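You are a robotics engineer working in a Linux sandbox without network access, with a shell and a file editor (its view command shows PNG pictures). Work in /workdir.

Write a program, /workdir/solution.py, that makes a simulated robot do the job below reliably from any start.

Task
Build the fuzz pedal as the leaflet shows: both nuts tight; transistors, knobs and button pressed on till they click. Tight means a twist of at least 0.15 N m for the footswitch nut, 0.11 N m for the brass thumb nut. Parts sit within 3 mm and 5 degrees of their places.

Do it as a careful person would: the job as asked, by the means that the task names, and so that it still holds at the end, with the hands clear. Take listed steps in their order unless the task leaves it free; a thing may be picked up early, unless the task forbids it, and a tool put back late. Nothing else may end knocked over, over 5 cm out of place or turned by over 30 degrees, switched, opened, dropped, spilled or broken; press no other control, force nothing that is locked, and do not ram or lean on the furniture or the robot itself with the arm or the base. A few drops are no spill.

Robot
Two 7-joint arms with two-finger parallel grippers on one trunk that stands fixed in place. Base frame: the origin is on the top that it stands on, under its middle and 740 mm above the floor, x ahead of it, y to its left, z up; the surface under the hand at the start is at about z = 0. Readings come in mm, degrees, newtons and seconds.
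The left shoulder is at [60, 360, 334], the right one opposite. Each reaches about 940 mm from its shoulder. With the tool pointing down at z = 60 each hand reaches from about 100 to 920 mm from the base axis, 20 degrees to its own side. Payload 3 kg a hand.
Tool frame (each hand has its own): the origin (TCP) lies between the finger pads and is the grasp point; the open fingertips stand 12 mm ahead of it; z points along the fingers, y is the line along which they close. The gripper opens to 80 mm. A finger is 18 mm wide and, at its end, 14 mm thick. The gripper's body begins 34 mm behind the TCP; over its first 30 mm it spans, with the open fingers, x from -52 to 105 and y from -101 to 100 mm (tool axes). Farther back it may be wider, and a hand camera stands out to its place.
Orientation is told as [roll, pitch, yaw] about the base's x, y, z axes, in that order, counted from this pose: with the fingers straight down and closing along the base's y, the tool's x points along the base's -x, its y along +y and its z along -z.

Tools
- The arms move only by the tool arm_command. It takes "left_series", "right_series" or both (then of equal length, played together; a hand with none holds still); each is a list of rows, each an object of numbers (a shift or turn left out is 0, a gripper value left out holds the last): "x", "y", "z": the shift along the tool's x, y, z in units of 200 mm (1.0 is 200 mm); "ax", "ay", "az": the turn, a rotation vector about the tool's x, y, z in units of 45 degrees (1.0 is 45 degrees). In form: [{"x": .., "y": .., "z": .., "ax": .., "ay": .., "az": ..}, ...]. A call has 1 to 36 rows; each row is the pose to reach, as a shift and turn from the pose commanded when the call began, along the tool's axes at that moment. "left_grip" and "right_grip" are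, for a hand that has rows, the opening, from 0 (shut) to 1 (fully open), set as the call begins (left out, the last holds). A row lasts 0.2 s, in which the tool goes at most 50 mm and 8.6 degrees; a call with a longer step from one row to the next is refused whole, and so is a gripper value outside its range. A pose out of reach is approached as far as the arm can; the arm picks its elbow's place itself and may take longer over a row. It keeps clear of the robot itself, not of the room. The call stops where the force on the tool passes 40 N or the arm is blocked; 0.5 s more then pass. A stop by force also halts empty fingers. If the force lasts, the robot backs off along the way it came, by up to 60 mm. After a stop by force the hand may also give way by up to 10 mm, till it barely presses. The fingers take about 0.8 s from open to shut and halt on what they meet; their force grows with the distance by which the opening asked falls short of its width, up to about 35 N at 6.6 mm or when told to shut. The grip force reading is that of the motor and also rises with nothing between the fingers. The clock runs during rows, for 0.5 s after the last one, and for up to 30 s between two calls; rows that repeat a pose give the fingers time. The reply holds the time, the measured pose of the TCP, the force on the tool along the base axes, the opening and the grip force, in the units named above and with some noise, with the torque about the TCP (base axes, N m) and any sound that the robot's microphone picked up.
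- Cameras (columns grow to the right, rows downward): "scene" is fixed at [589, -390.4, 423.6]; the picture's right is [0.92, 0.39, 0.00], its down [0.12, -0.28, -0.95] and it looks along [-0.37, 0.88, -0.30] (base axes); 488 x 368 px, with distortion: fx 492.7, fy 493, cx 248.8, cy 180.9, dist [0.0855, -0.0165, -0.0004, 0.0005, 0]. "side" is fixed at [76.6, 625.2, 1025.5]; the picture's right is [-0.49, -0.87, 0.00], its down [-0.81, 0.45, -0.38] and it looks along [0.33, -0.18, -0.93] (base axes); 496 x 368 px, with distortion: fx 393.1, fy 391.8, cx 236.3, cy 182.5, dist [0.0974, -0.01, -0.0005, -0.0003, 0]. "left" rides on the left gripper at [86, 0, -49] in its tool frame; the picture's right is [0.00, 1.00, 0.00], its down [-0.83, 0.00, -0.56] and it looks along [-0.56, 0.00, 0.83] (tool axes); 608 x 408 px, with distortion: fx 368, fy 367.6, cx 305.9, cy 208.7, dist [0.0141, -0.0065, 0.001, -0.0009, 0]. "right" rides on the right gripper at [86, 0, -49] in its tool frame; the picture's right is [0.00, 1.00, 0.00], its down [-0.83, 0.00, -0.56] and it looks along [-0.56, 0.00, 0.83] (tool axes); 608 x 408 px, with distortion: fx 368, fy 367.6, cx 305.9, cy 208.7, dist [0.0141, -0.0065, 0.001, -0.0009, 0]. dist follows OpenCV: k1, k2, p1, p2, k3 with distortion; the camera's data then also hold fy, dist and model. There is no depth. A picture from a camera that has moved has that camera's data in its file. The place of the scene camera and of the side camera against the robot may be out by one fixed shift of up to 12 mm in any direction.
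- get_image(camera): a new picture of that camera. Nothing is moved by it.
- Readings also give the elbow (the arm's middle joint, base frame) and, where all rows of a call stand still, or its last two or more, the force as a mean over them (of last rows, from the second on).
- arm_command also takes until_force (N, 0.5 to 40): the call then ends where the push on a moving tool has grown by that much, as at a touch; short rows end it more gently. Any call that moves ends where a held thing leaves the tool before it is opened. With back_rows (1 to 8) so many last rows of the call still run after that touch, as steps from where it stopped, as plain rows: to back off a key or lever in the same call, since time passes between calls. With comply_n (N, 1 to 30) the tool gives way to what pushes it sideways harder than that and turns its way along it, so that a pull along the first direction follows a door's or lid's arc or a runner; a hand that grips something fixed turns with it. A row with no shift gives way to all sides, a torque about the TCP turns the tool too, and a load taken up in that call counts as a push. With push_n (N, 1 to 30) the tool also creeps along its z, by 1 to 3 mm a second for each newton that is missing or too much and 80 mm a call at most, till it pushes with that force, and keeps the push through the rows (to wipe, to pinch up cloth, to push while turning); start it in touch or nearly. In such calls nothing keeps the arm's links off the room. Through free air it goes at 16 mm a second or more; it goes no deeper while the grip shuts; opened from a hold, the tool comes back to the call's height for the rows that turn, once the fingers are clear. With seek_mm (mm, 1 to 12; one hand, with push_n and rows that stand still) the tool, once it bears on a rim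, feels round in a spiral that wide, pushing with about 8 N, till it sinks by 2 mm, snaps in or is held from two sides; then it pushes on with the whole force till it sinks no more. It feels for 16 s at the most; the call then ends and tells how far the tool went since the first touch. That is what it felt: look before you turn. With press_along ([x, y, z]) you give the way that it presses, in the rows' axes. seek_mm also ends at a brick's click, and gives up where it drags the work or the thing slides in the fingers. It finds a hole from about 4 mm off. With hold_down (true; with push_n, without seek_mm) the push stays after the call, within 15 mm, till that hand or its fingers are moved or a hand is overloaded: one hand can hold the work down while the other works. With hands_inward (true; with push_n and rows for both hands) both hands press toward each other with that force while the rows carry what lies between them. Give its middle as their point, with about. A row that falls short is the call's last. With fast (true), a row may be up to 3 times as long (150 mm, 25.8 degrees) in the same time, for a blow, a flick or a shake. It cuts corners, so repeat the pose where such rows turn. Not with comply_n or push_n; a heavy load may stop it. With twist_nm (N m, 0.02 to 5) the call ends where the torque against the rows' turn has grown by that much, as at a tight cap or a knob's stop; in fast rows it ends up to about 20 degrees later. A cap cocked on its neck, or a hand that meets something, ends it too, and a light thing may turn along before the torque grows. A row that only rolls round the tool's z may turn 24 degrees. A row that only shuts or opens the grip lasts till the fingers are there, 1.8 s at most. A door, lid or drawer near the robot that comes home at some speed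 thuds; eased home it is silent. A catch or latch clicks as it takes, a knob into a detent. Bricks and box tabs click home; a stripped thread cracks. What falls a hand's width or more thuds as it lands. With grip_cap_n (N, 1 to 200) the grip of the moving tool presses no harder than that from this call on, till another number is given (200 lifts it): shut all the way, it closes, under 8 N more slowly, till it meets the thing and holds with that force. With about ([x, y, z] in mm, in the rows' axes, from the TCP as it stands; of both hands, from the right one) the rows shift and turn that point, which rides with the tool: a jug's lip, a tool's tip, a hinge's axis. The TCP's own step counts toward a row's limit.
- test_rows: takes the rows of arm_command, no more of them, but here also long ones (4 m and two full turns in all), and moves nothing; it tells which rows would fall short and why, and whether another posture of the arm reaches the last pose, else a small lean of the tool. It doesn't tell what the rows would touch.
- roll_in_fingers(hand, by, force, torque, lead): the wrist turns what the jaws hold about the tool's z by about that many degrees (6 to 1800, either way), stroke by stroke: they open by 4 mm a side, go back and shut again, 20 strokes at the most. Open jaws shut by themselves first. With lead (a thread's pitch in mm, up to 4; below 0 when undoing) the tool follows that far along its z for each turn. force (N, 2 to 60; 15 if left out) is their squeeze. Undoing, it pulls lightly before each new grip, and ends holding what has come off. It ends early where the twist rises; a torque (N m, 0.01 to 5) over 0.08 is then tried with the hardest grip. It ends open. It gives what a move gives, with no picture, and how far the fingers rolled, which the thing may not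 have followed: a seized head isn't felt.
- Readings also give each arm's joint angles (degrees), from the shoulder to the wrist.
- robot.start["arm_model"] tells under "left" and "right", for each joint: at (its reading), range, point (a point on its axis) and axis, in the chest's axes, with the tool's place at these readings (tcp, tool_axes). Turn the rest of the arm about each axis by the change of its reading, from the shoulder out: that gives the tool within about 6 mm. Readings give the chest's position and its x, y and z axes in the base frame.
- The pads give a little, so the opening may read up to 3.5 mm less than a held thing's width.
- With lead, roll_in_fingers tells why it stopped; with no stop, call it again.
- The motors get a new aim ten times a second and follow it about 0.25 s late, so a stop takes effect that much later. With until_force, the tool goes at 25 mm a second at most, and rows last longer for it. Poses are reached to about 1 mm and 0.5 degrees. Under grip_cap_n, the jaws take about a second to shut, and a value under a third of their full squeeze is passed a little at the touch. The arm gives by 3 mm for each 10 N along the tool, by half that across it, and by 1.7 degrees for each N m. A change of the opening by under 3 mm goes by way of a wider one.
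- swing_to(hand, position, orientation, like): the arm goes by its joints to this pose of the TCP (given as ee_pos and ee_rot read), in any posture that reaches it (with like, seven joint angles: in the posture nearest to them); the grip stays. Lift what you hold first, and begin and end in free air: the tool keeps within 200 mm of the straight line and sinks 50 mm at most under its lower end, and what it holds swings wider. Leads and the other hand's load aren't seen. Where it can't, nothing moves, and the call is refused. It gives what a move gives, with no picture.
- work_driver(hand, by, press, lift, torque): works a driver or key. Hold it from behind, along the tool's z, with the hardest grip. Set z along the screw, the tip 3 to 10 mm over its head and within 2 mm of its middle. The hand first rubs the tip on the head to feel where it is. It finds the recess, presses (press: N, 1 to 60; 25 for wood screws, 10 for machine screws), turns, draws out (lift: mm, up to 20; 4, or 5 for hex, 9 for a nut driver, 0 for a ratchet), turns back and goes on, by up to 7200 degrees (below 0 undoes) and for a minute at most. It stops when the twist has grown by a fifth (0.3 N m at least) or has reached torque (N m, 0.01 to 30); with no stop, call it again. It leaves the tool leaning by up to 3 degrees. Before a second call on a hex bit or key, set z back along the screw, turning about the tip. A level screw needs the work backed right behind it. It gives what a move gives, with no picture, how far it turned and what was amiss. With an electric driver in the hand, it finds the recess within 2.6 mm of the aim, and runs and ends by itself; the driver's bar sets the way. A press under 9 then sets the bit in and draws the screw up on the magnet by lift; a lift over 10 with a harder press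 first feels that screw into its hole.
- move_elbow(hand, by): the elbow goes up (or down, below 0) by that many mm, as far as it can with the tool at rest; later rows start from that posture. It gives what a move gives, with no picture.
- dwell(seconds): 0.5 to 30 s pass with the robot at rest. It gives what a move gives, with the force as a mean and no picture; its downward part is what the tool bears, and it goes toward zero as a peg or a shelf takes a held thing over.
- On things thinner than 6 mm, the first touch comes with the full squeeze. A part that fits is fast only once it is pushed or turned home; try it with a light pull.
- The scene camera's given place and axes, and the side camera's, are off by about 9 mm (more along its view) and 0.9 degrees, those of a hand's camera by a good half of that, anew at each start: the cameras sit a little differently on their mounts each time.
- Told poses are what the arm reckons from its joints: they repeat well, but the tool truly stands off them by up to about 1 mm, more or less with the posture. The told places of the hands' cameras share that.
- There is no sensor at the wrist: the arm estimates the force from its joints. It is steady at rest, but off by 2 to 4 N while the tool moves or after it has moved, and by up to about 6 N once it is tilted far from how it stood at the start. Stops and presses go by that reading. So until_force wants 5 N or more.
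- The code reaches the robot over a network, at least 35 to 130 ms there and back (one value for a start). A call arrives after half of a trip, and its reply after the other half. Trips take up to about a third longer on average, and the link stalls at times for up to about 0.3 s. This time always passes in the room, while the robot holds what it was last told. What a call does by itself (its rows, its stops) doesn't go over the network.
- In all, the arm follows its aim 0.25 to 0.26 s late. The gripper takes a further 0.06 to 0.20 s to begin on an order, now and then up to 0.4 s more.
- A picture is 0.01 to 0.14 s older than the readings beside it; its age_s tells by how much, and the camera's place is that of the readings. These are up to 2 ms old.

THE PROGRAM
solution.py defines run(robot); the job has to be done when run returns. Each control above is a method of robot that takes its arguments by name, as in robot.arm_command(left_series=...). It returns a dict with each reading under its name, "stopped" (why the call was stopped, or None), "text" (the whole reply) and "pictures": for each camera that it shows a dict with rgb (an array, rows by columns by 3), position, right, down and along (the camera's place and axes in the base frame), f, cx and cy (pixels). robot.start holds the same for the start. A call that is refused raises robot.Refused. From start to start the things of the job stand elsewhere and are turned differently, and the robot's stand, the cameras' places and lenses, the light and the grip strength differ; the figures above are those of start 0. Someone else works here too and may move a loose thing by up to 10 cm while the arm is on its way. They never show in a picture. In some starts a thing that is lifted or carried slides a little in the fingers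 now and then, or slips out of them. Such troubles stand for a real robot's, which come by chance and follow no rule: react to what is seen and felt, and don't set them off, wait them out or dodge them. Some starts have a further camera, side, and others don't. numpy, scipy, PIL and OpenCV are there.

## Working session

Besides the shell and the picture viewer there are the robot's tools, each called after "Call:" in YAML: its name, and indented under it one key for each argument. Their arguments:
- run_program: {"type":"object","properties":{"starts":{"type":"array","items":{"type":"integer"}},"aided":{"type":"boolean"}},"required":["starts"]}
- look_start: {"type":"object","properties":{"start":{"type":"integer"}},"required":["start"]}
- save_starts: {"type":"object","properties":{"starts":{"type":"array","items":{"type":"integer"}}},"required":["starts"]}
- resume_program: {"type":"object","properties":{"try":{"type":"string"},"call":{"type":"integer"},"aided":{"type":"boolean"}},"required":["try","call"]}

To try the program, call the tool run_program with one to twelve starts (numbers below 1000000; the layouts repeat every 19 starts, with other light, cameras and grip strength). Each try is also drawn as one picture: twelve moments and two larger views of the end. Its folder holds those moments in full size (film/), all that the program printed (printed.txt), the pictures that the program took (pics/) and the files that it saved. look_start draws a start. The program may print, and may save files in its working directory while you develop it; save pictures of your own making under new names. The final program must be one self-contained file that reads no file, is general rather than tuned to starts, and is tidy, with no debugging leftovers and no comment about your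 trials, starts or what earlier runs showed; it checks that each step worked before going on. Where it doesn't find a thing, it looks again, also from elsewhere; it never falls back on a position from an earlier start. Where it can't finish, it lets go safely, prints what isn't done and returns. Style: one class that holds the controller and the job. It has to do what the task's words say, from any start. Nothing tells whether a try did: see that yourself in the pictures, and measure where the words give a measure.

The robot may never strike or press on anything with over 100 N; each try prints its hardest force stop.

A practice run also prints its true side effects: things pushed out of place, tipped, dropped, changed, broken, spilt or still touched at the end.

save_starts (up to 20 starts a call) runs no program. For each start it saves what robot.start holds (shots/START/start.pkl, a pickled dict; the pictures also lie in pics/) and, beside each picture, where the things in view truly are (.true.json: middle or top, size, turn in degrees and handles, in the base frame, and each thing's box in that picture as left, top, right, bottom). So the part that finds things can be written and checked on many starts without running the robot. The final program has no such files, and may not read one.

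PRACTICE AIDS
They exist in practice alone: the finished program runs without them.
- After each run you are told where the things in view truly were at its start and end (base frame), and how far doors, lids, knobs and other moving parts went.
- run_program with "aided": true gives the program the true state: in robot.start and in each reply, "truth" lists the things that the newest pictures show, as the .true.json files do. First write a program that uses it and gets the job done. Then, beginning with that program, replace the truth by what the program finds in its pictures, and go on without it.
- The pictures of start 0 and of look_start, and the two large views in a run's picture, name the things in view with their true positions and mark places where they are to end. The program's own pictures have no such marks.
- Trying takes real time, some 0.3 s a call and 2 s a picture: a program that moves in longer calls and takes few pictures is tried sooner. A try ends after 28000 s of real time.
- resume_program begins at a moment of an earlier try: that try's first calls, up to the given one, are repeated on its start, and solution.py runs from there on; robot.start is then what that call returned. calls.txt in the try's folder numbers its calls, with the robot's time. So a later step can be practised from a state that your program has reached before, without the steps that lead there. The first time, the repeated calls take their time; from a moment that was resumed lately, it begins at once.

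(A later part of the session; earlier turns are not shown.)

```bash
cd /workdir && cat final/60_job.py
```

```text
    # ---------------------------------------------------------------- laying in and pressing on

    def lower(self, arm, home, force):
        """Go straight down till home or a touch; gives how far short of home it ended, and whether a click came."""
        sink = arm.pose[2, 3] - home[2, 3] + 0.3 * force + 1.5
        heard = self.move(arm, frame(z=-sink) @ arm.aim, step=2.5, until_force=force)['text']
        return arm.pose[2, 3] - home[2, 3], 'snap' in heard or 'click' in heard

    def feel_in(self, arm, home, step, forces):
        """Lower the held part into its seat, trying close by where it meets a rim; tells whether a click came."""
        short = 0.0
        for x, y in PECKS:
            if x or y:
                self.settle(arm, frame(z=short + 2.5) @ home @ frame(x, y))
            for force in forces:
                short, clicked = self.lower(arm, home, force)
                if clicked or short < 2:
                    return clicked
        raise RuntimeError(f'the {step.kind} did not go in')

    def lay(self, arm, thing, home, step):
        """Lower the part into its seat, let go, and see that it sits there; gives its pose on its host."""
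        if arm.load:
            self.feel_in(arm, home, step, (7,))
            self.release(arm)
        else:
            self.move(arm, frame(z=HOVER) @ home)
        host = self.host(step)
        seats = [step.seat @ frame(yaw=turn) for turn in SYMMETRY.get(thing.kind, ANY_TURN)]
        seat = min(seats, key=lambda pose: abs(offset(host.pose @ pose, thing.pose)[5]))
        thing.pose = host.pose @ seat
        self.move(arm, self.links(arm, self.vantage(arm, arm.q, thing))[0, 7])
        share, _ = self.fit([thing], [self.look(arm)], (1.5, 1.5, 1, 0, 0, 2), reaches=(6, 4, 2.5, 1.5))
        error = offset(host.pose @ seat, thing.pose)
        if share < 0.3 or length(error[:3]) > 3:
            self.lose(thing)
            raise RuntimeError(f'the {step.kind} is not in its seat')
        return seat @ nudge(error * (1, 1, 0, 0, 0, 1)) if thing.kind in LARGE else seat

    def press(self, arm, thing, home, step):
        """Push the part on till it clicks: in the fingers or, once it stands free and straight, with their tips."""
        clicked = False
        if arm.load:
            clicked = self.feel_in(arm, home, step, (7, 13)) or self.lower(arm, home, 13)[1]
            self.release(arm)
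        if not clicked:
            top = frame(z=SHAPES[thing.kind][0][6] - HOLDS[thing.kind][0][2]) @ home
            self.move(arm, frame(z=16) @ top)
            self.set_fingers(arm, 0)
            clicked = any(self.lower(arm, top, force)[1] for force in (9, 17, 26))
            self.move(arm, frame(z=HOVER) @ top)
        if not clicked:
            raise RuntimeError(f'the {thing.kind} did not click')
        return step.seat

    # ---------------------------------------------------------------- screwing

    def doubt(self, nut, reason):
        """A setback after which the nut no longer counts as built in."""
        nut.seat = None
        self.lose(nut)
        raise RuntimeError(reason)

    def wind(self, arm, start, nut, angle, twist, step=23.0):
        """Grip the nut, turn it while pressing down a little, let go and go to the next stroke's start.

        Gives the angle, and whether the twist ended the stroke.
        """
        width, first = HOLDS[nut.kind][0][3], arm.aim
        reply = self.roll(arm, angle, opening=0, push=1.5, step=step, twist_nm=twist)
        done, held = (offset(first, arm.pose)[5] + 40) % 360 - 40, abs(arm.gap - width + 1) < 2.5
        self.roll(arm, offset(first, start)[5] - done, opening=width + 6, push=-3)
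        arm.aim = arm.pose
        self.move(arm, start)
        if not held:
            self.doubt(nut, f'the fingers did not close on the {nut.kind}')
        return done, bool(reply['stopped'])

    def play_under(self, arm, start, nut):
        """Feel for the top of the nut and of the cover beside it.

        Gives how far the nut still stands over the cover, and the pose, just clear of the cover, to turn it from.
        """
        bore, levels = 2 * SHAPES[nut.kind][1][3], []
        for opening in (bore + 2, HOLDS[nut.kind][0][3] + 6):
            self.move(arm, frame(z=17) @ start)
            self.set_fingers(arm, opening)
            self.move(arm, frame(z=-10) @ start, step=1.5, until_force=8)
            levels.append(arm.pose[2, 3])
        play, start = levels[0] - levels[1] - NUT_HEIGHT[nut.kind], frame(z=levels[1] + 3.5 - start[2, 3]) @ start
        self.move(arm, start)
        if play < -3:
            self.doubt(nut, f'the {nut.kind} is not on its thread')
        return play, start

    def turn_of(self, view, cover, axis):
        """By how much the cover has turned about an upright axis, told from what is yellow in the picture."""
        def likeness(turn):
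            local = carry(inverse(turned(cover.pose, axis, turn)), points)
            return np.corrcoef(self.hidden(local[1:], local[0], SHAPES['cover']), yellow)[0, 1]

        steps = np.arange(-300, 300, 4.0)
        table = np.stack(np.meshgrid(steps + axis[0], steps + axis[1], 0), -1).reshape(-1, 3)
        rgb, seen = self.colours(view, table)
        seen &= self.framed(view, self.project(view, table) * (1, 1.25))
        yellow = np.log((rgb[seen, 1] + 4) / (rgb[seen, 2] + 4))
        points = np.vstack([self.camera(view)[:3, 3], table[seen]])
        best = max(range(-180, 180, 6), key=likeness)
        best = max(range(best - 5, best + 6), key=likeness)
        if not likeness(best) > 0.55:
            self.lose(cover)
            raise RuntimeError('the cover is not where it was')
        return best

    def run_down(self, arm, start, nut, angle, stroke):
        """Turn the nut by an angle, and on till little play is left under it; gives what `play_under` last gave."""
        for _ in range(5):
            while angle > 20:
                angle -= max(self.wind(arm, start, nut, min(angle, stroke), TIGHT[nut.kind] + 0.1)[0], 30)
            play, start = self.play_under(arm, start, nut)
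            if play < 1.1:
                return play, start
            angle = 360 * (play - 0.7) / THREAD_PITCH
        raise RuntimeError(f'the {nut.kind} does not run down its thread')

    def tighten(self, arm, start, nut, cover, play, stroke):
        """Tighten the nut in short, slow strokes with the whole strength of the grip.

        The twist is read too roughly to go by alone. So the strokes go on well past the seat, unless the twist
        rises far over that of a tight nut or the pedal, which is pressed on the table, turns along. They take the
        nut from changing sides, which keeps the pedal from creeping away under the hand.
        """
        axis, sides, stops = start[:3, 3], range(0, int(np.clip(stroke - 20, 1, 110)), 35), 0
        first = self.turn_of(self.look(arm), cover, axis)
        for number in range(TIGHTENING_STROKES + int(18 * play / THREAD_PITCH)):
            after = start @ frame(yaw=sides[(number + 1) % len(sides)])
            stops += self.wind(arm, after, nut, 20, TIGHT[nut.kind] + TWIST_ERROR, step=2.5)[1]
            turn = self.turn_of(self.look(arm), cover, axis)
            if first - turn > 15 or stops > 2:
                break
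        if abs(turn) > 6:
            self.put(cover, turned(cover.pose, axis, turn))

    def screw(self, arm, nut, home, step):
        """Start the nut on its thread, run it down, tighten it and feel that it bears on the cover."""
        cover, angle = self.host(step), 0
        back, forth = self.roll_room(arm, arm.q, home)
        start, in_hand = frame(z=3) @ home @ frame(yaw=back), bool(arm.load)
        if in_hand:
            self.feel_in(arm, frame(z=THREAD_LENGTH) @ home, step, (9,))
        nut.pose, nut.seat, arm.load = cover.pose @ step.seat, cover.seat @ step.seat, None
        if in_hand:
            self.wind(arm, start, nut, forth, TIGHT[nut.kind] + 0.1)
            angle = 250 - forth
        play, start = self.run_down(arm, start, nut, angle, forth - back)
        self.tighten(arm, start, nut, cover, play, forth - back)
        if self.play_under(arm, start, nut)[0] > 0.7:
            raise RuntimeError(f'the {nut.kind} is not all the way down')
        self.lift(arm)
        return step.seat

    # ---------------------------------------------------------------- the job

    def fetch(self, step):
        """Take a loose part for the step in a grip that allows to fit it, moving it first if need be; gives the arm."""
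        def bring_out(thing):
            def places():
                return self.free_places(thing, seat[:3, 3], yaw=heading(seat))

            def suitable():
                return (place for place in places() if self.plan(thing, [seat], start=place))

            return self.relocate(thing, suitable) or self.relocate(thing, places) or self.drag(thing)

        loose = [thing for thing in self.loose() if thing.kind == step.kind]
        for _ in range(4):
            seat = self.host(step).pose @ step.seat
            if plans := by_cost(plan for thing in loose if (plan := self.plan(thing, [seat]))):
                self.pick(plans[0])
                return plans[0].take.arm
            if not any(map(bring_out, sorted(loose, key=lambda thing: not self.takes(thing, self.known(thing))))):
                break
        raise RuntimeError(f'the {step.kind} is out of reach')

    def seat_stances(self, arm, step):
        """The stances in which the arm can bring its load, or else its open fingers, to the step's seat."""
        seats = [self.host(step).pose @ step.seat]
        if arm.load:
            return self.placings(arm, seats)
        others = [thing for thing in self.known() if thing.kind != step.kind or thing.seat is not None]
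        return self.stances(arm, self.holds(step.kind, seats, self.grips(step.kind)[:1], 6, others))

    def approach(self, arm, step):
        """Bring the hand just over the step's seat, measuring seat and grip twice; gives the tool's pose at home."""
        def home():
            return host.pose @ seat @ (inverse(arm.load.grip) if arm.load else grip.pose)

        def measure(radius):
            views.append(self.look(arm))
            self.locate(host, views, radius)
            if arm.load:
                self.check_grip(arm, views[-1])

        def awkwardness(stance):
            return stance.cost - np.ptp(self.roll_room(arm, stance.posture, stance.tool)) / 40

        host, grip, stances, views = self.host(step), self.grips(step.kind)[0], self.seat_stances(arm, step), []
        if not stances:
            raise RuntimeError(f'the hand cannot get at the seat of the {step.kind}')
        best = min(stances[:8], key=awkwardness) if step.way == 'screw' else stances[0]
        seat, opening = inverse(host.pose) @ best.place, None if arm.load else grip.width + 6
        self.reach(arm, self.vantage(arm, best.posture, host))
        measure(12)
        self.move(arm, frame(z=HOVER) @ home(), frame(z=step.entry + 6) @ home(), opening=opening)
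        measure(0)
        self.settle(arm, frame(z=step.entry + 3) @ home())
        return home()

    def waiting(self, step):
        """A part that already stands on the step's seat, if there is one."""
        seats = [self.host(step).pose @ step.seat @ frame(yaw=turn) for turn in SYMMETRY.get(step.kind, ANY_TURN)]
        for thing in (thing for thing in self.known() if thing.kind == step.kind):
            if any((np.abs(offset(seat, thing.pose)) < (3.5, 3.5, 9, 8, 8, 8)).all() for seat in seats):
                return thing
        return None

    def do_step(self, step):
        """Fit the step's part; one that already stands on its seat is left there at the first go, and a nut always."""
        def awkwardness(arm):
            return min([stance.cost for stance in self.seat_stances(arm, step)], default=99) + 9 * (not arm.calibrated)

        self.find_missing()
        for thing in self.loose():
            self.set_right(thing)
        thing = self.waiting(step)
        if thing and (step.way == 'screw' or step is not self.resumed):
            arm, self.resumed = min(self.arms, key=awkwardness), step
        else:
            if step is STEPS[0]:
                self.lay_out()
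            if step.way == 'screw':
                self.gather()
            arm = self.fetch(step)
            thing = arm.load
        host, home = self.host(step), self.approach(arm, step)
        if step.way != 'lay':
            thing.misfits += 1
        fit_on = {'lay': self.lay, 'press': self.press, 'screw': self.screw}[step.way]
        thing.seat = host.seat @ fit_on(arm, thing, home, step)
        self.put(host, host.pose)

    def put_back(self, arm):
        """Put the load where it came from; failing that at a free place, and in the end straight down."""
        thing = arm.load
        thing.returns += 1
        if thing.returns == 1:
            self.set_down(arm, [thing.origin])
        elif thing.returns < 4:
            self.set_down(arm, self.resting_places(thing, arm.pose[:3, 3], attitude(thing.origin)))
        else:
            self.move(arm, frame(z=-self.lowest(arm, arm.pose) - 3) @ arm.aim, step=2.5, until_force=7)
            self.release(arm)
            self.lose(thing)

    def recover(self):
        """Draw the hands up out of the work and put back what they hold."""
        for arm in self.arms:
            rise = self.floor() + 4 - self.lowest(arm, arm.pose)
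            if rise > 7:
                if not arm.load:
                    self.set_fingers(arm, arm.gap + 6)
                try:
                    self.lift(arm, rise)
                except RuntimeError:
                    if self.whim < 3:
                        raise
                    self.reach(arm, arm.parked)
            if arm.load:
                self.put_back(arm)

    def park(self):
        for arm in sorted(self.arms, key=lambda arm: arm.pose[2, 3]):
            self.reach(arm, arm.parked)

    def persist(self, action, *arguments):
        """Do something, starting afresh after each setback of whatever kind; False if it never worked."""
        setbacks = []
        for arm in self.arms:
            arm.refused.clear()
        while len(setbacks) < ATTEMPTS and (len(setbacks) < REPEATS or len(set(setbacks[-REPEATS:])) > 1):
            self.whim = min(len(setbacks), 3)
            try:
                if setbacks:
                    self.recover()
                action(*arguments)
                return True
            except Exception as setback:
                print(f'Setback: {setback}.')
                setbacks.append(str(setback))
        return False

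    def build(self):
        if self.persist(self.find_all):
            while self.todo and self.persist(self.do_step, self.todo[0]):
                print(f'Fitted the {self.todo.pop(0).kind}.')
        if self.todo:
            self.persist(self.recover)
            print(f'Not done: {", ".join(step.kind for step in self.todo)}.')
        if not self.persist(self.park):
            print('Not done: the hands are not parked.')


def run(robot):
    PedalBuilder(robot).build()
```

```bash
cd /workdir && sed -n 298,316p final/00_head.py; sed -n 1,170p final/20_arm.py
```

```text
    A thing has a `pose` (None while it is lost), a `seat` (its pose on the base, once it is built in), `near` (where
    it was when it was last lost), `misfits` (how often it was tried in a seat since) and `views` (those that left it
    in doubt how it rests). A thing in a hand also has a `grip`, its pose in the tool's frame. `whim` grows with the
    setbacks of a step and makes the plans vary.
    """

    def __init__(self, robot):
        self.robot = robot
        self.wall, self.leaflet = CLOSEST_WALL, frame(*CLOSEST_LEAFLET)
        self.things = [SimpleNamespace(kind=kind, pose=None, seat=None, near=None, misfits=0, views=[])
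                       for kind in ['base'] + [step.kind for step in STEPS] + STRANGERS]
        self.base = self.things[0]
        self.base.seat = np.eye(4)
        self.random, self.whim = np.random.default_rng(1), 0.0
        self.known_edges, self.fittings, self.reserved = {}, [], []
        self.todo, self.resumed = list(STEPS), None
        self.arms = [self.make_arm(hand) for hand in HANDS]

    # ---------------------------------------------------------------- kinematics

    def make_arm(self, hand):
        """An arm's state. Its postures are joint angles in radians, counted alike for both arms."""
        start = self.robot.start
        joints = start['arm_model'][hand]
        side = -1 if hand == 'left' else 1
        sign = np.array([side, 1, side, -1, side, -1, side])
        zero = np.array([0, 0, 0, 0, 0, 180, 45 * side])
        limits = np.sort(np.radians(np.array(joints['range']) * sign[:, None] + zero[:, None]), axis=1)
        arm = SimpleNamespace(
            name=hand, sign=sign, zero=zero, low=limits[:, 0], high=limits[:, 1],
            shoulder=np.add(joints['point'][0], start['chest position']), flange=frame(z=WRIST_TO_TCP),
            parked=np.r_[PARKED[:6], np.radians(zero[6])], roadmap=None, refused=[],
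            calibrated=False, misses=0, load=None)
        arm.low[4], arm.high[4], arm.high[5] = np.radians([-135, 135, 195])
        self.note(start, arm)
        twist = heading(inverse(self.links(arm, arm.q)[0, 7]) @ arm.pose)
        arm.flange = frame(z=WRIST_TO_TCP, yaw=45 * round(twist / 45))
        arm.aim, arm.camera = arm.pose, inverse(arm.pose) @ self.camera_pose(start['pictures'][hand])
        return arm

    def other(self, arm):
        return next(each for each in self.arms if each is not arm)

    @staticmethod
    def idle(arm):
        return np.abs(arm.q - arm.parked).max() < 0.3

    @staticmethod
    def links(arm, postures):
        """The frames of the seven links and of the tool, for each posture."""
        postures = np.atleast_2d(postures)
        frames = np.zeros((len(postures), 8, 4, 4))
        pose = np.eye(4)
        pose[:3, 3] = arm.shoulder
        for joint, (along, twist, up) in enumerate(LINKS):
            c, s = np.cos(postures[:, joint]), np.sin(postures[:, joint])
            ct, st = np.cos(np.radians(twist)), np.sin(np.radians(twist))
            step = np.zeros((len(postures), 4, 4))
            step[:, :3, 0] = np.c_[c, s * ct, s * st]
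            step[:, :3, 1] = np.c_[-s, c * ct, c * st]
            step[:, :3, 2] = 0, -st, ct
            step[:, :, 3] = along, -st * up, ct * up, 1
            pose = frames[:, joint] = pose @ step
        frames[:, 7] = pose @ arm.flange
        return frames

    @staticmethod
    def postures(arm, poses, step=5):
        """All postures that give the tool poses, by the last joint's angle, and the pose that each one gives."""
        last = np.arange(arm.low[6] + 0.05, arm.high[6], np.radians(step))
        index = np.repeat(np.arange(len(poses)), len(last))
        q7 = np.tile(last, len(poses))[:, None]
        hub = (np.asarray(poses) @ inverse(arm.flange))[index]
        x6 = hub[:, :3, 0] * np.cos(q7) - hub[:, :3, 1] * np.sin(q7)
        y6 = -hub[:, :3, 2]
        z6 = np.cross(x6, y6)
        reach = hub[:, :3, 3] - LINKS[6][0] * x6 - arm.shoulder
        bend, upper, fore = LINKS[3][0], LINKS[2][2], LINKS[4][2]
        a, b = np.hypot(upper, bend), np.hypot(fore, bend)
        found = []

        def dot(u, v):
            return (u * v).sum(1, keepdims=True)

        with np.errstate(invalid='ignore', divide='ignore'):
            q4 = np.arccos((a * a + b * b - dot(reach, reach)) / (2 * a * b))
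            q4 += np.arctan2(upper, bend) + np.arctan2(fore, bend) - 2 * np.pi
            across = bend * (np.cos(q4) - 1) + upper * np.sin(q4)
            along = fore - bend * np.sin(q4) + upper * np.cos(q4)
            spread = np.arccos(along / np.hypot(dot(reach, x6), dot(reach, y6)))
            for wrist in BOTH:
                q6 = (np.arctan2(dot(reach, x6), dot(reach, y6)) + wrist * spread + 1) % (2 * np.pi) - 1
                z5 = x6 * np.sin(q6) + y6 * np.cos(q6)
                x4 = (reach - along * z5) / across
                q5 = np.arctan2(dot(x4, z6), dot(x4, x6 * np.cos(q6) - y6 * np.sin(q6)))
                z3, x3 = x4 * np.sin(q4) + z5 * np.cos(q4), x4 * np.cos(q4) - z5 * np.sin(q4)
                for lean in BOTH:
                    q1, q2 = np.arctan2(lean * z3[:, 1:2], lean * z3[:, :1]), lean * np.arccos(z3[:, 2:])
                    x2 = np.c_[np.cos(q1) * np.cos(q2), np.sin(q1) * np.cos(q2), -np.sin(q2)]
                    q3 = np.arctan2(x3[:, 1:2] * np.cos(q1) - x3[:, :1] * np.sin(q1), dot(x3, x2))
                    found.append(np.c_[q1, q2, q3, q4, q5, q6, q7])
        found, index = np.vstack(found), np.tile(index, 4)
        valid = ((found > arm.low + 0.04) & (found < arm.high - 0.04)).all(1)
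        return found[valid], index[valid]

    def follow(self, arm, postures, poses):
        """The postures that the arm takes on a short straight move to the poses, and whether it gets there."""
        postures = np.atleast_2d(postures).copy()
        for _ in range(10):
            frames = self.links(arm, postures)
            tool, axes = frames[:, 7], frames[:, :7, :3, 2]
            turn = Rotation.from_matrix(poses[..., :3, :3] @ tool[:, :3, :3].transpose(0, 2, 1)).as_rotvec()
            error = np.c_[(poses[..., :3, 3] - tool[:, :3, 3]) / 300, turn]
            rates = np.concatenate([np.cross(axes, tool[:, None, :3, 3] - frames[:, :7, :3, 3]) / 300, axes], 2)
            step = rates @ np.linalg.solve(rates.transpose(0, 2, 1) @ rates + 1e-4 * np.eye(6), error[..., None])
            postures += step[..., 0] * np.minimum(1, 0.3 / (np.abs(step).max(1) + 1e-9))
            if np.abs(error).max() < 1e-3:
                break
        inside = ((postures > arm.low + 0.015) & (postures < arm.high - 0.015)).all(1)
        return postures, inside & (np.abs(error).max(1) < 3e-3)

    # ---------------------------------------------------------------- clearances

    def balls(self, arm, postures):
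        """The middles of the balls that cover the arm, for each posture."""
        frames = self.links(arm, postures)[:, BALLS[:, 0].astype(int)]
        return (frames[..., :3, :3] @ BALLS[:, 1:4, None])[..., 0] + frames[..., :3, 3]

    def cloud(self, kind, step=3.0):
        """Points on a part's edges, on its round sides and, if it is large, on its top."""
        solids = SHAPES[kind] + [rim(x, y, 2 * radius, z) for form, x, y, radius, _, low, high in SHAPES[kind]
                                 if form == 'cylinder' for z in np.arange(low + 2 * step, high, 2 * step)]
        if kind in LARGE:
            _, _, _, a, b, _, top = SHAPES[kind][0]
            solids += [box(0, 0, 2 * (a - inset), 2 * (b - inset), top, top) for inset in range(10, int(b), 10)]
        return self.edges(solids, step)[:, :3]

    @staticmethod
    def hand_corners(opening):
        """The outermost points of the hand; the last four are those of the fingertips."""
        return np.vstack([HAND_CORNERS] + [(x, side * (opening / 2 + 14), 12) for x in (-9, 9) for side in BOTH])

    def room_gap(self, points):
        """Distance of points from the walls, the leaflet, the robot's mast and the feet of both arms."""
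        x, y, z = np.moveaxis(points, -1, 0)
        u, v, _ = np.moveaxis(carry(inverse(self.leaflet), points), -1, 0)
        walls = [self.wall - y, y + 540, self.leaflet[0, 3] + 205 - x]
        leaflet = solid(z * np.sin(LEAFLET_LEAN) - u * np.cos(LEAFLET_LEAN), v - LEAFLET_HALF_WIDTH, z - LEAFLET_HEIGHT)
        mast = [solid(np.hypot(x, y) - 50, z - 70), np.hypot(x + 15 + 0.1 * z, y) - 28,
                solid(np.abs(x + 24) - 96, np.abs(y) - 28, np.abs(z - 92) - 16)]
        feet = []
        for arm in self.arms:
            ahead, aside = x - arm.shoulder[0], y - arm.shoulder[1]
            feet.append(solid(np.hypot(ahead - np.clip(ahead, -90, 0), aside) - 73 + 0.08 * z.clip(0, 140), z - 140))
            feet.append(solid(np.abs(ahead + 70) - 88, np.abs(aside) - 94, z - 22))
        return np.min([*walls, leaflet, *mast, *feet], 0)

    def tool_gap(self, poses, load=None):
        """The least distance of the hand and its load from the room, and from the zone that the robot keeps free."""
        hand, marks = BALLS[BALLS[:, 0] == 7], carry(poses, KEEP_OFF[:, :3])
        gaps = [self.room_gap(carry(poses, hand[:, 1:4])) - hand[:, 4]]
        gaps[0][:, -1] += 10  # the fingers are thinner than their ball
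        gaps += [length(marks[..., :2] - arm.shoulder[:2] * (1.07, 0.983)) - KEEP_OFF[:, 3] + 2 for arm in self.arms]
        if load:
            gaps.append(self.room_gap(carry(poses @ load.grip, self.cloud(load.kind, 25))) + 8)
        return np.hstack(gaps).min(1)

    def arm_gap(self, arm, postures, beside=None):
        """The least distance of the arm from the room, itself and the other arm, which is parked or else `beside`."""
        postures, other = np.atleast_2d(postures), self.other(arm)
        balls, radius, limb = self.balls(arm, postures), BALLS[:, 4], (BALLS[:, 0] > 0) & (BALLS[:, 0] < 7)
        gap = (np.minimum(self.room_gap(balls[:, limb]), balls[:, limb, 2] - 25) - radius[limb]).min(1)
        unfolded = np.degrees(postures[:, 3] - 0.3 * postures[:, 4]) + 179
        gap = np.min([gap, self.wall - 60 - balls[:, 0, 1], 5 + 6 * unfolded], 0)
        others = self.balls(other, other.parked if beside is None else beside)
        for mine, theirs, sizes in ((OUTER_BALLS, balls[:, INNER_BALLS], radius[INNER_BALLS] + 8),
                                    (MOVING_BALLS, others, radius + 5)):
            own = balls[:, mine]
            square = (own ** 2).sum(2)[:, :, None] + (theirs ** 2).sum(2)[:, None] - 2 * own @ theirs.transpose(0, 2, 1)
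            gap = np.minimum(gap, (np.sqrt(square.clip(0)) - radius[mine, None] - sizes).min((1, 2)))
        return np.minimum(gap, self.tool_gap(self.links(arm, postures)[:, 7], arm.load))

    def hand_gap(self, poses, opening, things):
        """For each tool pose, how near the hand is to the things; below zero if it meets the table or the guitar."""
        poses, half = np.asarray(poses), opening / 2
        _, y, z = np.moveaxis(carry(poses, self.hand_corners(opening)), -1, 0)
        z[:, :-4] -= GUITAR_HEIGHT * (y[:, :-4] < self.wall - WORK_WIDTH - 10)
        gaps = np.where(z.min(1) > 0.8, 100.0, -1.0)
```

```bash
cd /workdir && cat dev/off2.py; cat dev/x_skew.py; cat dev/t5b.py; cat dev/all5b.sh; cat dev/ed.py; cat dev/sheet.py
```

```text
import pickle,glob,sys,time,json
exec(''.join(open(f).read() for f in sorted(glob.glob('/workdir/final/*.py'))))
exec(open('/workdir/dev/truth.py').read())
np.set_printoptions(suppress=True, precision=2, linewidth=200)
KIND={'pedal base':'base','pedal battery':'battery','fuzz circuit board':'board','spacer':'spacer','footswitch':'footswitch','pedal cover':'cover','transistor':'transistor','pedal knob':'knob','footswitch nut':'footswitch nut','brass thumb nut':'thumb nut','footswitch button':'button'}
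def builder(start):
    class R: Refused=KeyError
    R.start=pickle.load(open(f'/workdir/shots/{start%19}/start.pkl','rb'))
    return PedalBuilder(R)
def overlay(b,view,things,zoom=2,crop=None):
    im=cv2.resize(np.clip(view.raw if hasattr(view,'raw') else view.rgb,0,255).astype(np.uint8)[...,::-1].copy(),None,fx=zoom,fy=zoom,interpolation=cv2.INTER_CUBIC)
    allp=[]
    for t in things:
        P,uv,n=b.outline(view,t)
        if len(P)<2: continue
        d,w=b.nearest_edges(view,uv,n,1.5); allp.append(uv)
        for p,a,c in zip((uv+.5)*zoom-.5,d,w): cv2.circle(im,(int(round(p[0])),int(round(p[1]))),1 if zoom>1.5 else 0,(255,0,255) if c>.3 and abs(a)<.9 else (255,255,0),-1)
    if crop:
        c=(np.vstack(allp).min(0)+np.vstack(allp).max(0))/2*zoom if allp else (300*zoom,200*zoom)
        im=cv2.getRectSubPix(im,crop,(float(int(c[0]))+.5,float(int(c[1]))+.5))
    return im
def sheet(T,cols,out='/workdir/pics/s.png'):
    T=list(T)
    while len(T)%cols: T.append(T[0]*0)
    cv2.imwrite(out,np.vstack([np.hstack(T[r:r+cols]) for r in range(0,len(T),cols)]))
def shot(b,run,i):
    d=pickle.load(open(glob.glob(f'/workdir/runs/{run}*/shot_{i:03d}.pkl')[0],'rb'))
    arm=b.arms[d['arm']=='right']; arm.pose=d['pose']; arm.gap=d['gap']; arm.camera=d['camera']
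    b.things=[SimpleNamespace(**t) for t in d['things']]; b.base=b.things[0]; arm.load=None
    for t,l in zip(b.things,d['load']):
        if l: arm.load=t; t.pose=arm.pose@t.grip
    v=b.make_view(arm,d['pic']); v.raw=d['pic']['rgb']; v.truth=d['truth']; return v
def world(start):
    b=builder(start); T=truth(start); s=start%19; b.things=[]
    for d in sorted(glob.glob('/workdir/runs/02[78]_start*/survey.pkl')):
        if int(d.split('start')[1].split('/')[0])%19==s:
            T=T+[t for t in pickle.load(open(d,'rb'))['truth'] if not any(u['name']==t['name'] and length(np.subtract(u['centre'],t['centre']))<8 for u in T)]
    b.wall={2:648,17:648,0:848,18:848}.get(s,548)
    for t in T:
        if t['name']=='pedal leaflet': b.leaflet=frame(*t['centre'][:2],0,t['yaw']+90)@frame(-96.5)
        if t['name'] in KIND: b.things.append(SimpleNamespace(kind=KIND[t['name']],pose=frame(t['centre'][0],t['centre'][1],0,t['yaw']+90),seat=None,near=None,misfits=0,views=[]))
    b.things.sort(key=lambda t:t.kind!='base'); b.base=b.things[0]; b.base.seat=np.eye(4)
    b.things+=[SimpleNamespace(kind=k,pose=frame(x,b.wall-684),seat=None,near=None) for k,x in zip(STRANGERS,(235,300,365,436))]
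    if s==0: b.leaflet=frame(513,568,0,1)
    if s==2: b.leaflet=frame(525,270.5,0,0)
    for a in b.arms: a.calibrated=True
    return b
SEATS=[('battery',30,0,6),('board',27.5,0,26),('transistor',10,13.5,27.65),('transistor',10,-13.5,27.65),('spacer',-14,0,27.65),('spacer',70,0,27.65),('footswitch',-62,0,18),('cover',0,0,6),('thumb nut',70,0,49),('footswitch nut',-62,0,49),('knob',38,14.5,50),('knob',38,-14.5,50),('button',-62,0,60)]
def survey_data(start):
    d=glob.glob(f'/workdir/runs/*_start{start}/survey.pkl')[-1][:-11]; S=pickle.load(open(d+'/survey.pkl','rb'))
    class R: Refused=KeyError
    R.start=pickle.load(open(d+'/start.pkl','rb')); b=PedalBuilder(R); b.wall,b.leaflet=S['wall'],S['leaflet']; views=[]
    b.cams0=[a.camera for a in b.arms]
    for f in sorted(glob.glob(d+'/shot_*.pkl'))[:S['n']]:
        s=pickle.load(open(f,'rb')); arm=b.arms[s['arm']=='right']; arm.pose=s['pose']; arm.gap=s['gap']
        v=b.make_view(arm,s['pic']); v.raw=s['pic']['rgb']; views.append(v)
    for a,c,k in zip(b.arms,S['cams'],S['cal']): a.camera,a.calibrated=c,k
    K={**KIND,'control knob':'guitar knob','switch tip':'guitar switch tip'}
    b.true=[SimpleNamespace(kind=K[t['name']],pose=frame(*t['centre'][:2],0,t['yaw']+90)) for t in S['truth'] if t['name'] in K]
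    b.all_true=S['truth']
    return b,views
def pic_view(b,run,n,gap=20):
    f=glob.glob(f'/workdir/runs/{run}*/pics/{n:03d}_*.png')[0]; p=json.load(open(f[:-3]+'json')); p['rgb']=cv2.imread(f)[...,::-1].copy()
    arm=b.arms['right' in f.split('/')[-1]]; arm.pose=b.camera_pose(p)@inverse(arm.camera); arm.gap=gap
    v=b.make_view(arm,p); v.raw=p['rgb']; return v

class Test(PedalBuilder):
    def build(self):
        self.persist(self.find_all)
        for kind,tests in (('transistor',((0,20),(90,-20),(0,40))),('spacer',((0,-20),(90,20),(0,40))),('knob',((0,20),(0,40))),('footswitch',((0,20),(24,0),(24,-20))),('thumb nut',((0,20),(90,20)))):
            t=min((t for t in self.loose() if t.kind==kind),key=lambda t:length(t.pose[:2,3]-(330,self.wall-400)))
            def lay():
                self.find_missing()
                if attitude(t.pose):
                    t.pose=t.pose@inverse(resting(kind,attitude(t.pose)))@resting(kind,-1) if kind!='footswitch' else t.pose
                    t.misfits=1
                    if kind=='footswitch':
                        g=self.tumbling_grips(kind,0)
                        gs=[SimpleNamespace(pose=x.tumbled.pose,width=x.width,cost=0,tumbled=SimpleNamespace(pose=x.pose,width=x.width,cost=0)) for x in g]
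                        self.tumbling_grips=lambda k,u:gs
                        self.set_aside(t,t.pose,60)
                        p=self.plan(t,self.resting_places(t,t.pose[:3,3],0)[:24]); del self.tumbling_grips; self.shift(p)
                    else: self.tumble(t)
                    t.misfits=0
            for a,skew in tests:
                def go():
                    lay()
                    rest=resting(kind,0); full=[g for g in PedalBuilder.grips(self,kind,True,0)]
                    def ok(g):
                        p=rest@g.pose; h=(heading(p)-(a if a==90 else 0)-(20 if skew==40 else skew)+90)%180-90
                        return p[2,2]<-0.99 and abs(h)<1 and abs(p[0,3]-(24 if a==24 else 0))<1
                    gs=[g for g in full if ok(g)]
                    if skew==40: gs=[SimpleNamespace(pose=inverse(rest)@frame(yaw=20)@rest@g.pose,width=g.width,cost=0,tumbled=None) for g in gs]
                    self.grips=lambda *k:gs
                    try: plan=self.plan(t,self.resting_places(t,t.pose[:3,3],0)[:24],True)
                    finally: del self.grips
                    if not plan: print('no plan',len(gs)); return
                    arm=plan.take.arm; w=plan.take.grip.width
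                    sf=self.set_fingers
                    def spy(arm,o):
                        sf(arm,o)
                        if o==0: print(kind,a,skew,'width',w,'gap',arm.gap)
                    self.set_fingers=spy
                    try: self.pick(plan)
                    finally: del self.set_fingers
                    print('   lifted gap',arm.gap); self.look(arm); self.set_down(arm,[plan.put.place])
                    self.move(arm,self.links(arm,self.vantage(arm,arm.q,t))[0,7])
                    r=self.robot.get_image(camera=arm.name)
                    print('   planned',carry(t.pose,np.array([0,0,SHAPES[kind][0][6]/2])).round(),round(np.degrees(np.arctan2(t.pose[1,2],t.pose[0,2]))),[(x['centre'],x['yaw'],x['tilt']) for x in r['truth'] if length(np.subtract(x['centre'],t.pose[:3,3]))<35])
                    self.lose(t)
                try: go()
                except Exception as e:
                    print('   FAIL',repr(e)); self.persist(self.recover)
        self.persist(self.park)
def run(robot):
    Test(robot).build()
exec(open('/workdir/dev/off2.py').read())
class Mock(PedalBuilder):
    def trace(self,*w):
        if w[0]=='SETBACK': self.out.append(f'\n   SETBACK {w[1]}\n  ')
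    def travel(self,arm,goal):
        o=self.other(arm); o.q=o.parked
        p=self.route(arm,goal)
        if p is None: self.out.append('NOWAY'); arm.refused.append(goal); return False
        if arm.load:
            tr=self.links(arm,np.vstack([np.linspace(a,b,12) for a,b in zip(p,p[1:])]))[:,7]
            tilt=np.degrees(np.arccos((tr@arm.load.grip)[:,2,2].min())); z=(tr@arm.load.grip)[:,2,3].max()
            if tilt>15 or z>200: self.out.append(f'(tilt{tilt:.0f} z{z:.0f})')
        arm.q=goal; arm.pose=arm.aim=self.links(arm,goal)[0,7]; return True
    def pick(self,plan):
        t,arm=plan.thing,plan.take.arm; self.put(t,plan.take.place); self.reach(arm,self.vantage(arm,plan.take.posture,t)); arm.q=plan.take.posture
        t.grip=inverse(plan.take.grip.pose); t.origin=t.pose; arm.load=t; arm.gap=t.width=plan.take.grip.width; self.last=plan
    def set_down(self,arm,places):
        s=self.placings(arm,places)
        if not s: raise RuntimeError('no placing')
        self.reach(arm,s[0].posture); t,arm.load=arm.load,None; g=self.last.take.grip.pose
        self.out.append(f'\n   shift {t.kind} {t.pose[:2,3].round()} {heading(t.pose):.0f} -> {s[0].place[:2,3].round()} {heading(s[0].place):.0f} {arm.name} c{self.last.cost:.0f} lean {np.degrees(np.arccos(-g[2,2])):.0f} at {g[:3,3].round()}\n  '); self.put(t,s[0].place)
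    def come_to(self,t,st):
        self.reach(st.arm,self.vantage(st.arm,st.posture,t)); st.arm.q=st.posture; st.arm.aim=st.tool; self.out.append(f'RAKE {t.kind} {st.arm.name} c{st.cost:.0f} {offset(np.eye(4),st.grip.pose).round()} lean {np.degrees(np.arccos(-st.tool[2,2])):.0f}')
    def move(self,*a,**k): pass
    def set_fingers(self,*a): pass
    def find_missing(self): pass
    def recover(self):
        for a in self.arms:
            if a.load: t,a.load=a.load,None; self.put(t,t.origin)
    def do_step(self,step):
        if step is STEPS[0]: self.lay_out()
        arm=self.fetch(step); t=arm.load; host=self.host(step); S=self.placings(arm,[host.pose@step.seat])
        if not S: raise RuntimeError('no stance')
        ex=''
        if step.way=='screw':
            S=sorted(S[:8],key=lambda e:e.cost-np.ptp(self.roll_room(arm,e.posture,e.tool))/40); ex=f'/{np.ptp(self.roll_room(arm,S[0].posture,S[0].tool))}'
        self.reach(arm,self.vantage(arm,S[0].posture,host)); v=self.blank(arm); v.tool=arm.pose; n=len(self.outline(v,host)[0])
        arm.q=S[0].posture; arm.load=None; t.seat=host.seat@step.seat; self.put(host,host.pose); self.out.append(f'{arm.name[0]}{self.last.cost:.0f}{ex}'+(f'[see{n}]' if n<80 else ''))
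for s in map(int,sys.argv[1:]) if sys.argv[1:] else range(19):
    b=world(s); b.__class__=Mock; b.out=[]; t0=time.time()
    for a in b.arms: a.q=a.parked
    for step in STEPS:
        if not [t for t in b.things if t.kind==step.kind and t.seat is None]: b.out.append('MISSING'); continue
        for a in b.arms: a.refused.clear()
        ATTEMPTS=2;REPEATS=2
        if not b.persist(b.do_step,step):
            t=[t for t in b.things if t.kind==step.kind and t.seat is None][0]; b.out.append(f'FAILED {t.pose[:2,3]}'); t.seat=b.host(step).seat@step.seat; b.put(b.things[0],b.things[0].pose)
    print(s,*b.out,f'({time.time()-t0:.0f}s)',flush=True)
cd /workdir; export OMP_NUM_THREADS=1 OPENBLAS_NUM_THREADS=1; echo ${@:-$(seq 0 18)} | xargs -n1 -P2 sh -c 'timeout 280 python3 dev/t5b.py $0 > /tmp/n_$0.txt 2>&1'; for s in ${@:-$(seq 0 18)}; do cat /tmp/n_$s.txt; done | python3 -c "
import sys,re
s=sys.stdin.read(); s=re.sub(r'\s*\n\s+',' | ',s); s=re.sub(r' +',' ',s).replace('[ ','[').replace('. ',' ').replace('.]',']'); s=re.sub(r' lean (\d+) at \[(\S+) \S+ \S+\]',r' L\1',s); s=re.sub(r'\] -?\d+ ',']',s); print(s.replace('| |','|').replace('shift ','').replace('right ','R').replace('left ','L').replace('footswitch','fs').replace('transistor','tr'))"
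import glob
def ed(n,old,new):
    p=glob.glob(f'/workdir/final/{n}_*.py')[0]; s=open(p).read(); assert s.count(old)==1,(s.count(old),old); open(p,'w').write(s.replace(old,new))
import sys,cv2,numpy as np,glob
run=sys.argv[1]; T=[]
for n in sys.argv[2:]:
    r=run
    if ':' in n: r,n=n.split(':')
    f=glob.glob(f'/workdir/runs/{r}*/pics/{int(n):03d}_*.png')[0]; im=cv2.resize(cv2.imread(f),(380,255),interpolation=cv2.INTER_AREA); cv2.putText(im,f.split('/')[-1],(4,16),0,.5,(0,255,255),1); T.append(im)
while len(T)%4: T.append(T[0]*0)
cv2.imwrite('/workdir/pics/s.png',np.vstack([np.hstack(T[r:r+4]) for r in range(0,len(T),4)]))
```

```bash
cd /workdir && python3 dev/sheet.py 077_start230 374 378 382 394 424 426 077_start222:1629 077_start222:1636; sed -n 288,298p final/00_head.py; grep -n "" runs/077_start230/printed.txt | head -40; sed -n 325,380p runs/077_start230/calls.txt | cut -c1-100
```

```text
                     (300, 30, (0, -45, 190))]
DEPTH_ERRORS = (-24, -16, -8, 0, 8, 16, 24)  # of a camera that is not yet calibrated
TIGHTENING_STROKES = 42
TWIST_ERROR = 0.25  # N m by which the twist may be misread
ATTEMPTS = 30  # at one step
REPEATS = 7  # of the very same setback


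class PedalBuilder:
    """Controls both arms, finds the parts with the hand cameras and builds the pedal.

1:Fitted the battery.
2:Setback: the board slipped out of the fingers.
3:Setback: the board is not where it was.
4:Setback: the board has slid in the fingers.
5:Fitted the board.
6:Fitted the transistor.
7:Fitted the transistor.
8:Fitted the spacer.
9:Fitted the spacer.
10:Fitted the footswitch.
11:Setback: the cover slipped out of the fingers.
12:Setback: the cover did not go in.
13:Setback: the cover did not go in.
14:Setback: the cover did not go in.
15:Setback: the cover did not go in.
16:Setback: the cover did not go in.
17:Setback: the cover did not go in.
18:Setback: the cover did not go in.
19:Not done: cover, thumb nut, footswitch nut, knob, knob, button.
325 547.7 s swing_to
326 547.8 s get_image
327 549.3 s arm_command
328 549.4 s get_image
329 551.5 s arm_command
330 553.0 s arm_command
331 553.2 s get_image
332 554.6 s arm_command
333 555.7 s swing_to
334 559.2 s swing_to
335 561.2 s swing_to
336 561.3 s get_image
337 563.6 s swing_to
338 563.7 s get_image
339 567.2 s swing_to
340 567.4 s get_image
341 570.6 s swing_to
342 570.8 s get_image
343 574.1 s swing_to
344 574.2 s get_image
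345 576.3 s swing_to
346 576.4 s get_image
347 578.8 s swing_to
348 578.9 s get_image
349 582.6 s swing_to
350 583.7 s swing_to
351 583.9 s get_image
352 586.8 s swing_to
353 588.7 s swing_to
354 590.8 s swing_to
355 590.9 s get_image
356 593.4 s swing_to
357 593.5 s get_image
358 595.5 s swing_to
359 598.5 s swing_to
360 600.6 s swing_to
361 600.7 s get_image
362 602.7 s swing_to
363 604.5 s swing_to
364 604.6 s get_image
365 607.6 s swing_to
366 609.6 s swing_to
367 611.7 s swing_to
368 611.8 s get_image
369 616.8 s swing_to
370 616.9 s get_image
371 618.7 s swing_to
372 618.8 s get_image
373 622.4 s swing_to
374 625.6 s swing_to
375 625.7 s get_image
376 627.6 s swing_to
377 630.0 s swing_to
378 630.1 s get_image
379 632.2 s swing_to
380 633.8 s swing_to
```

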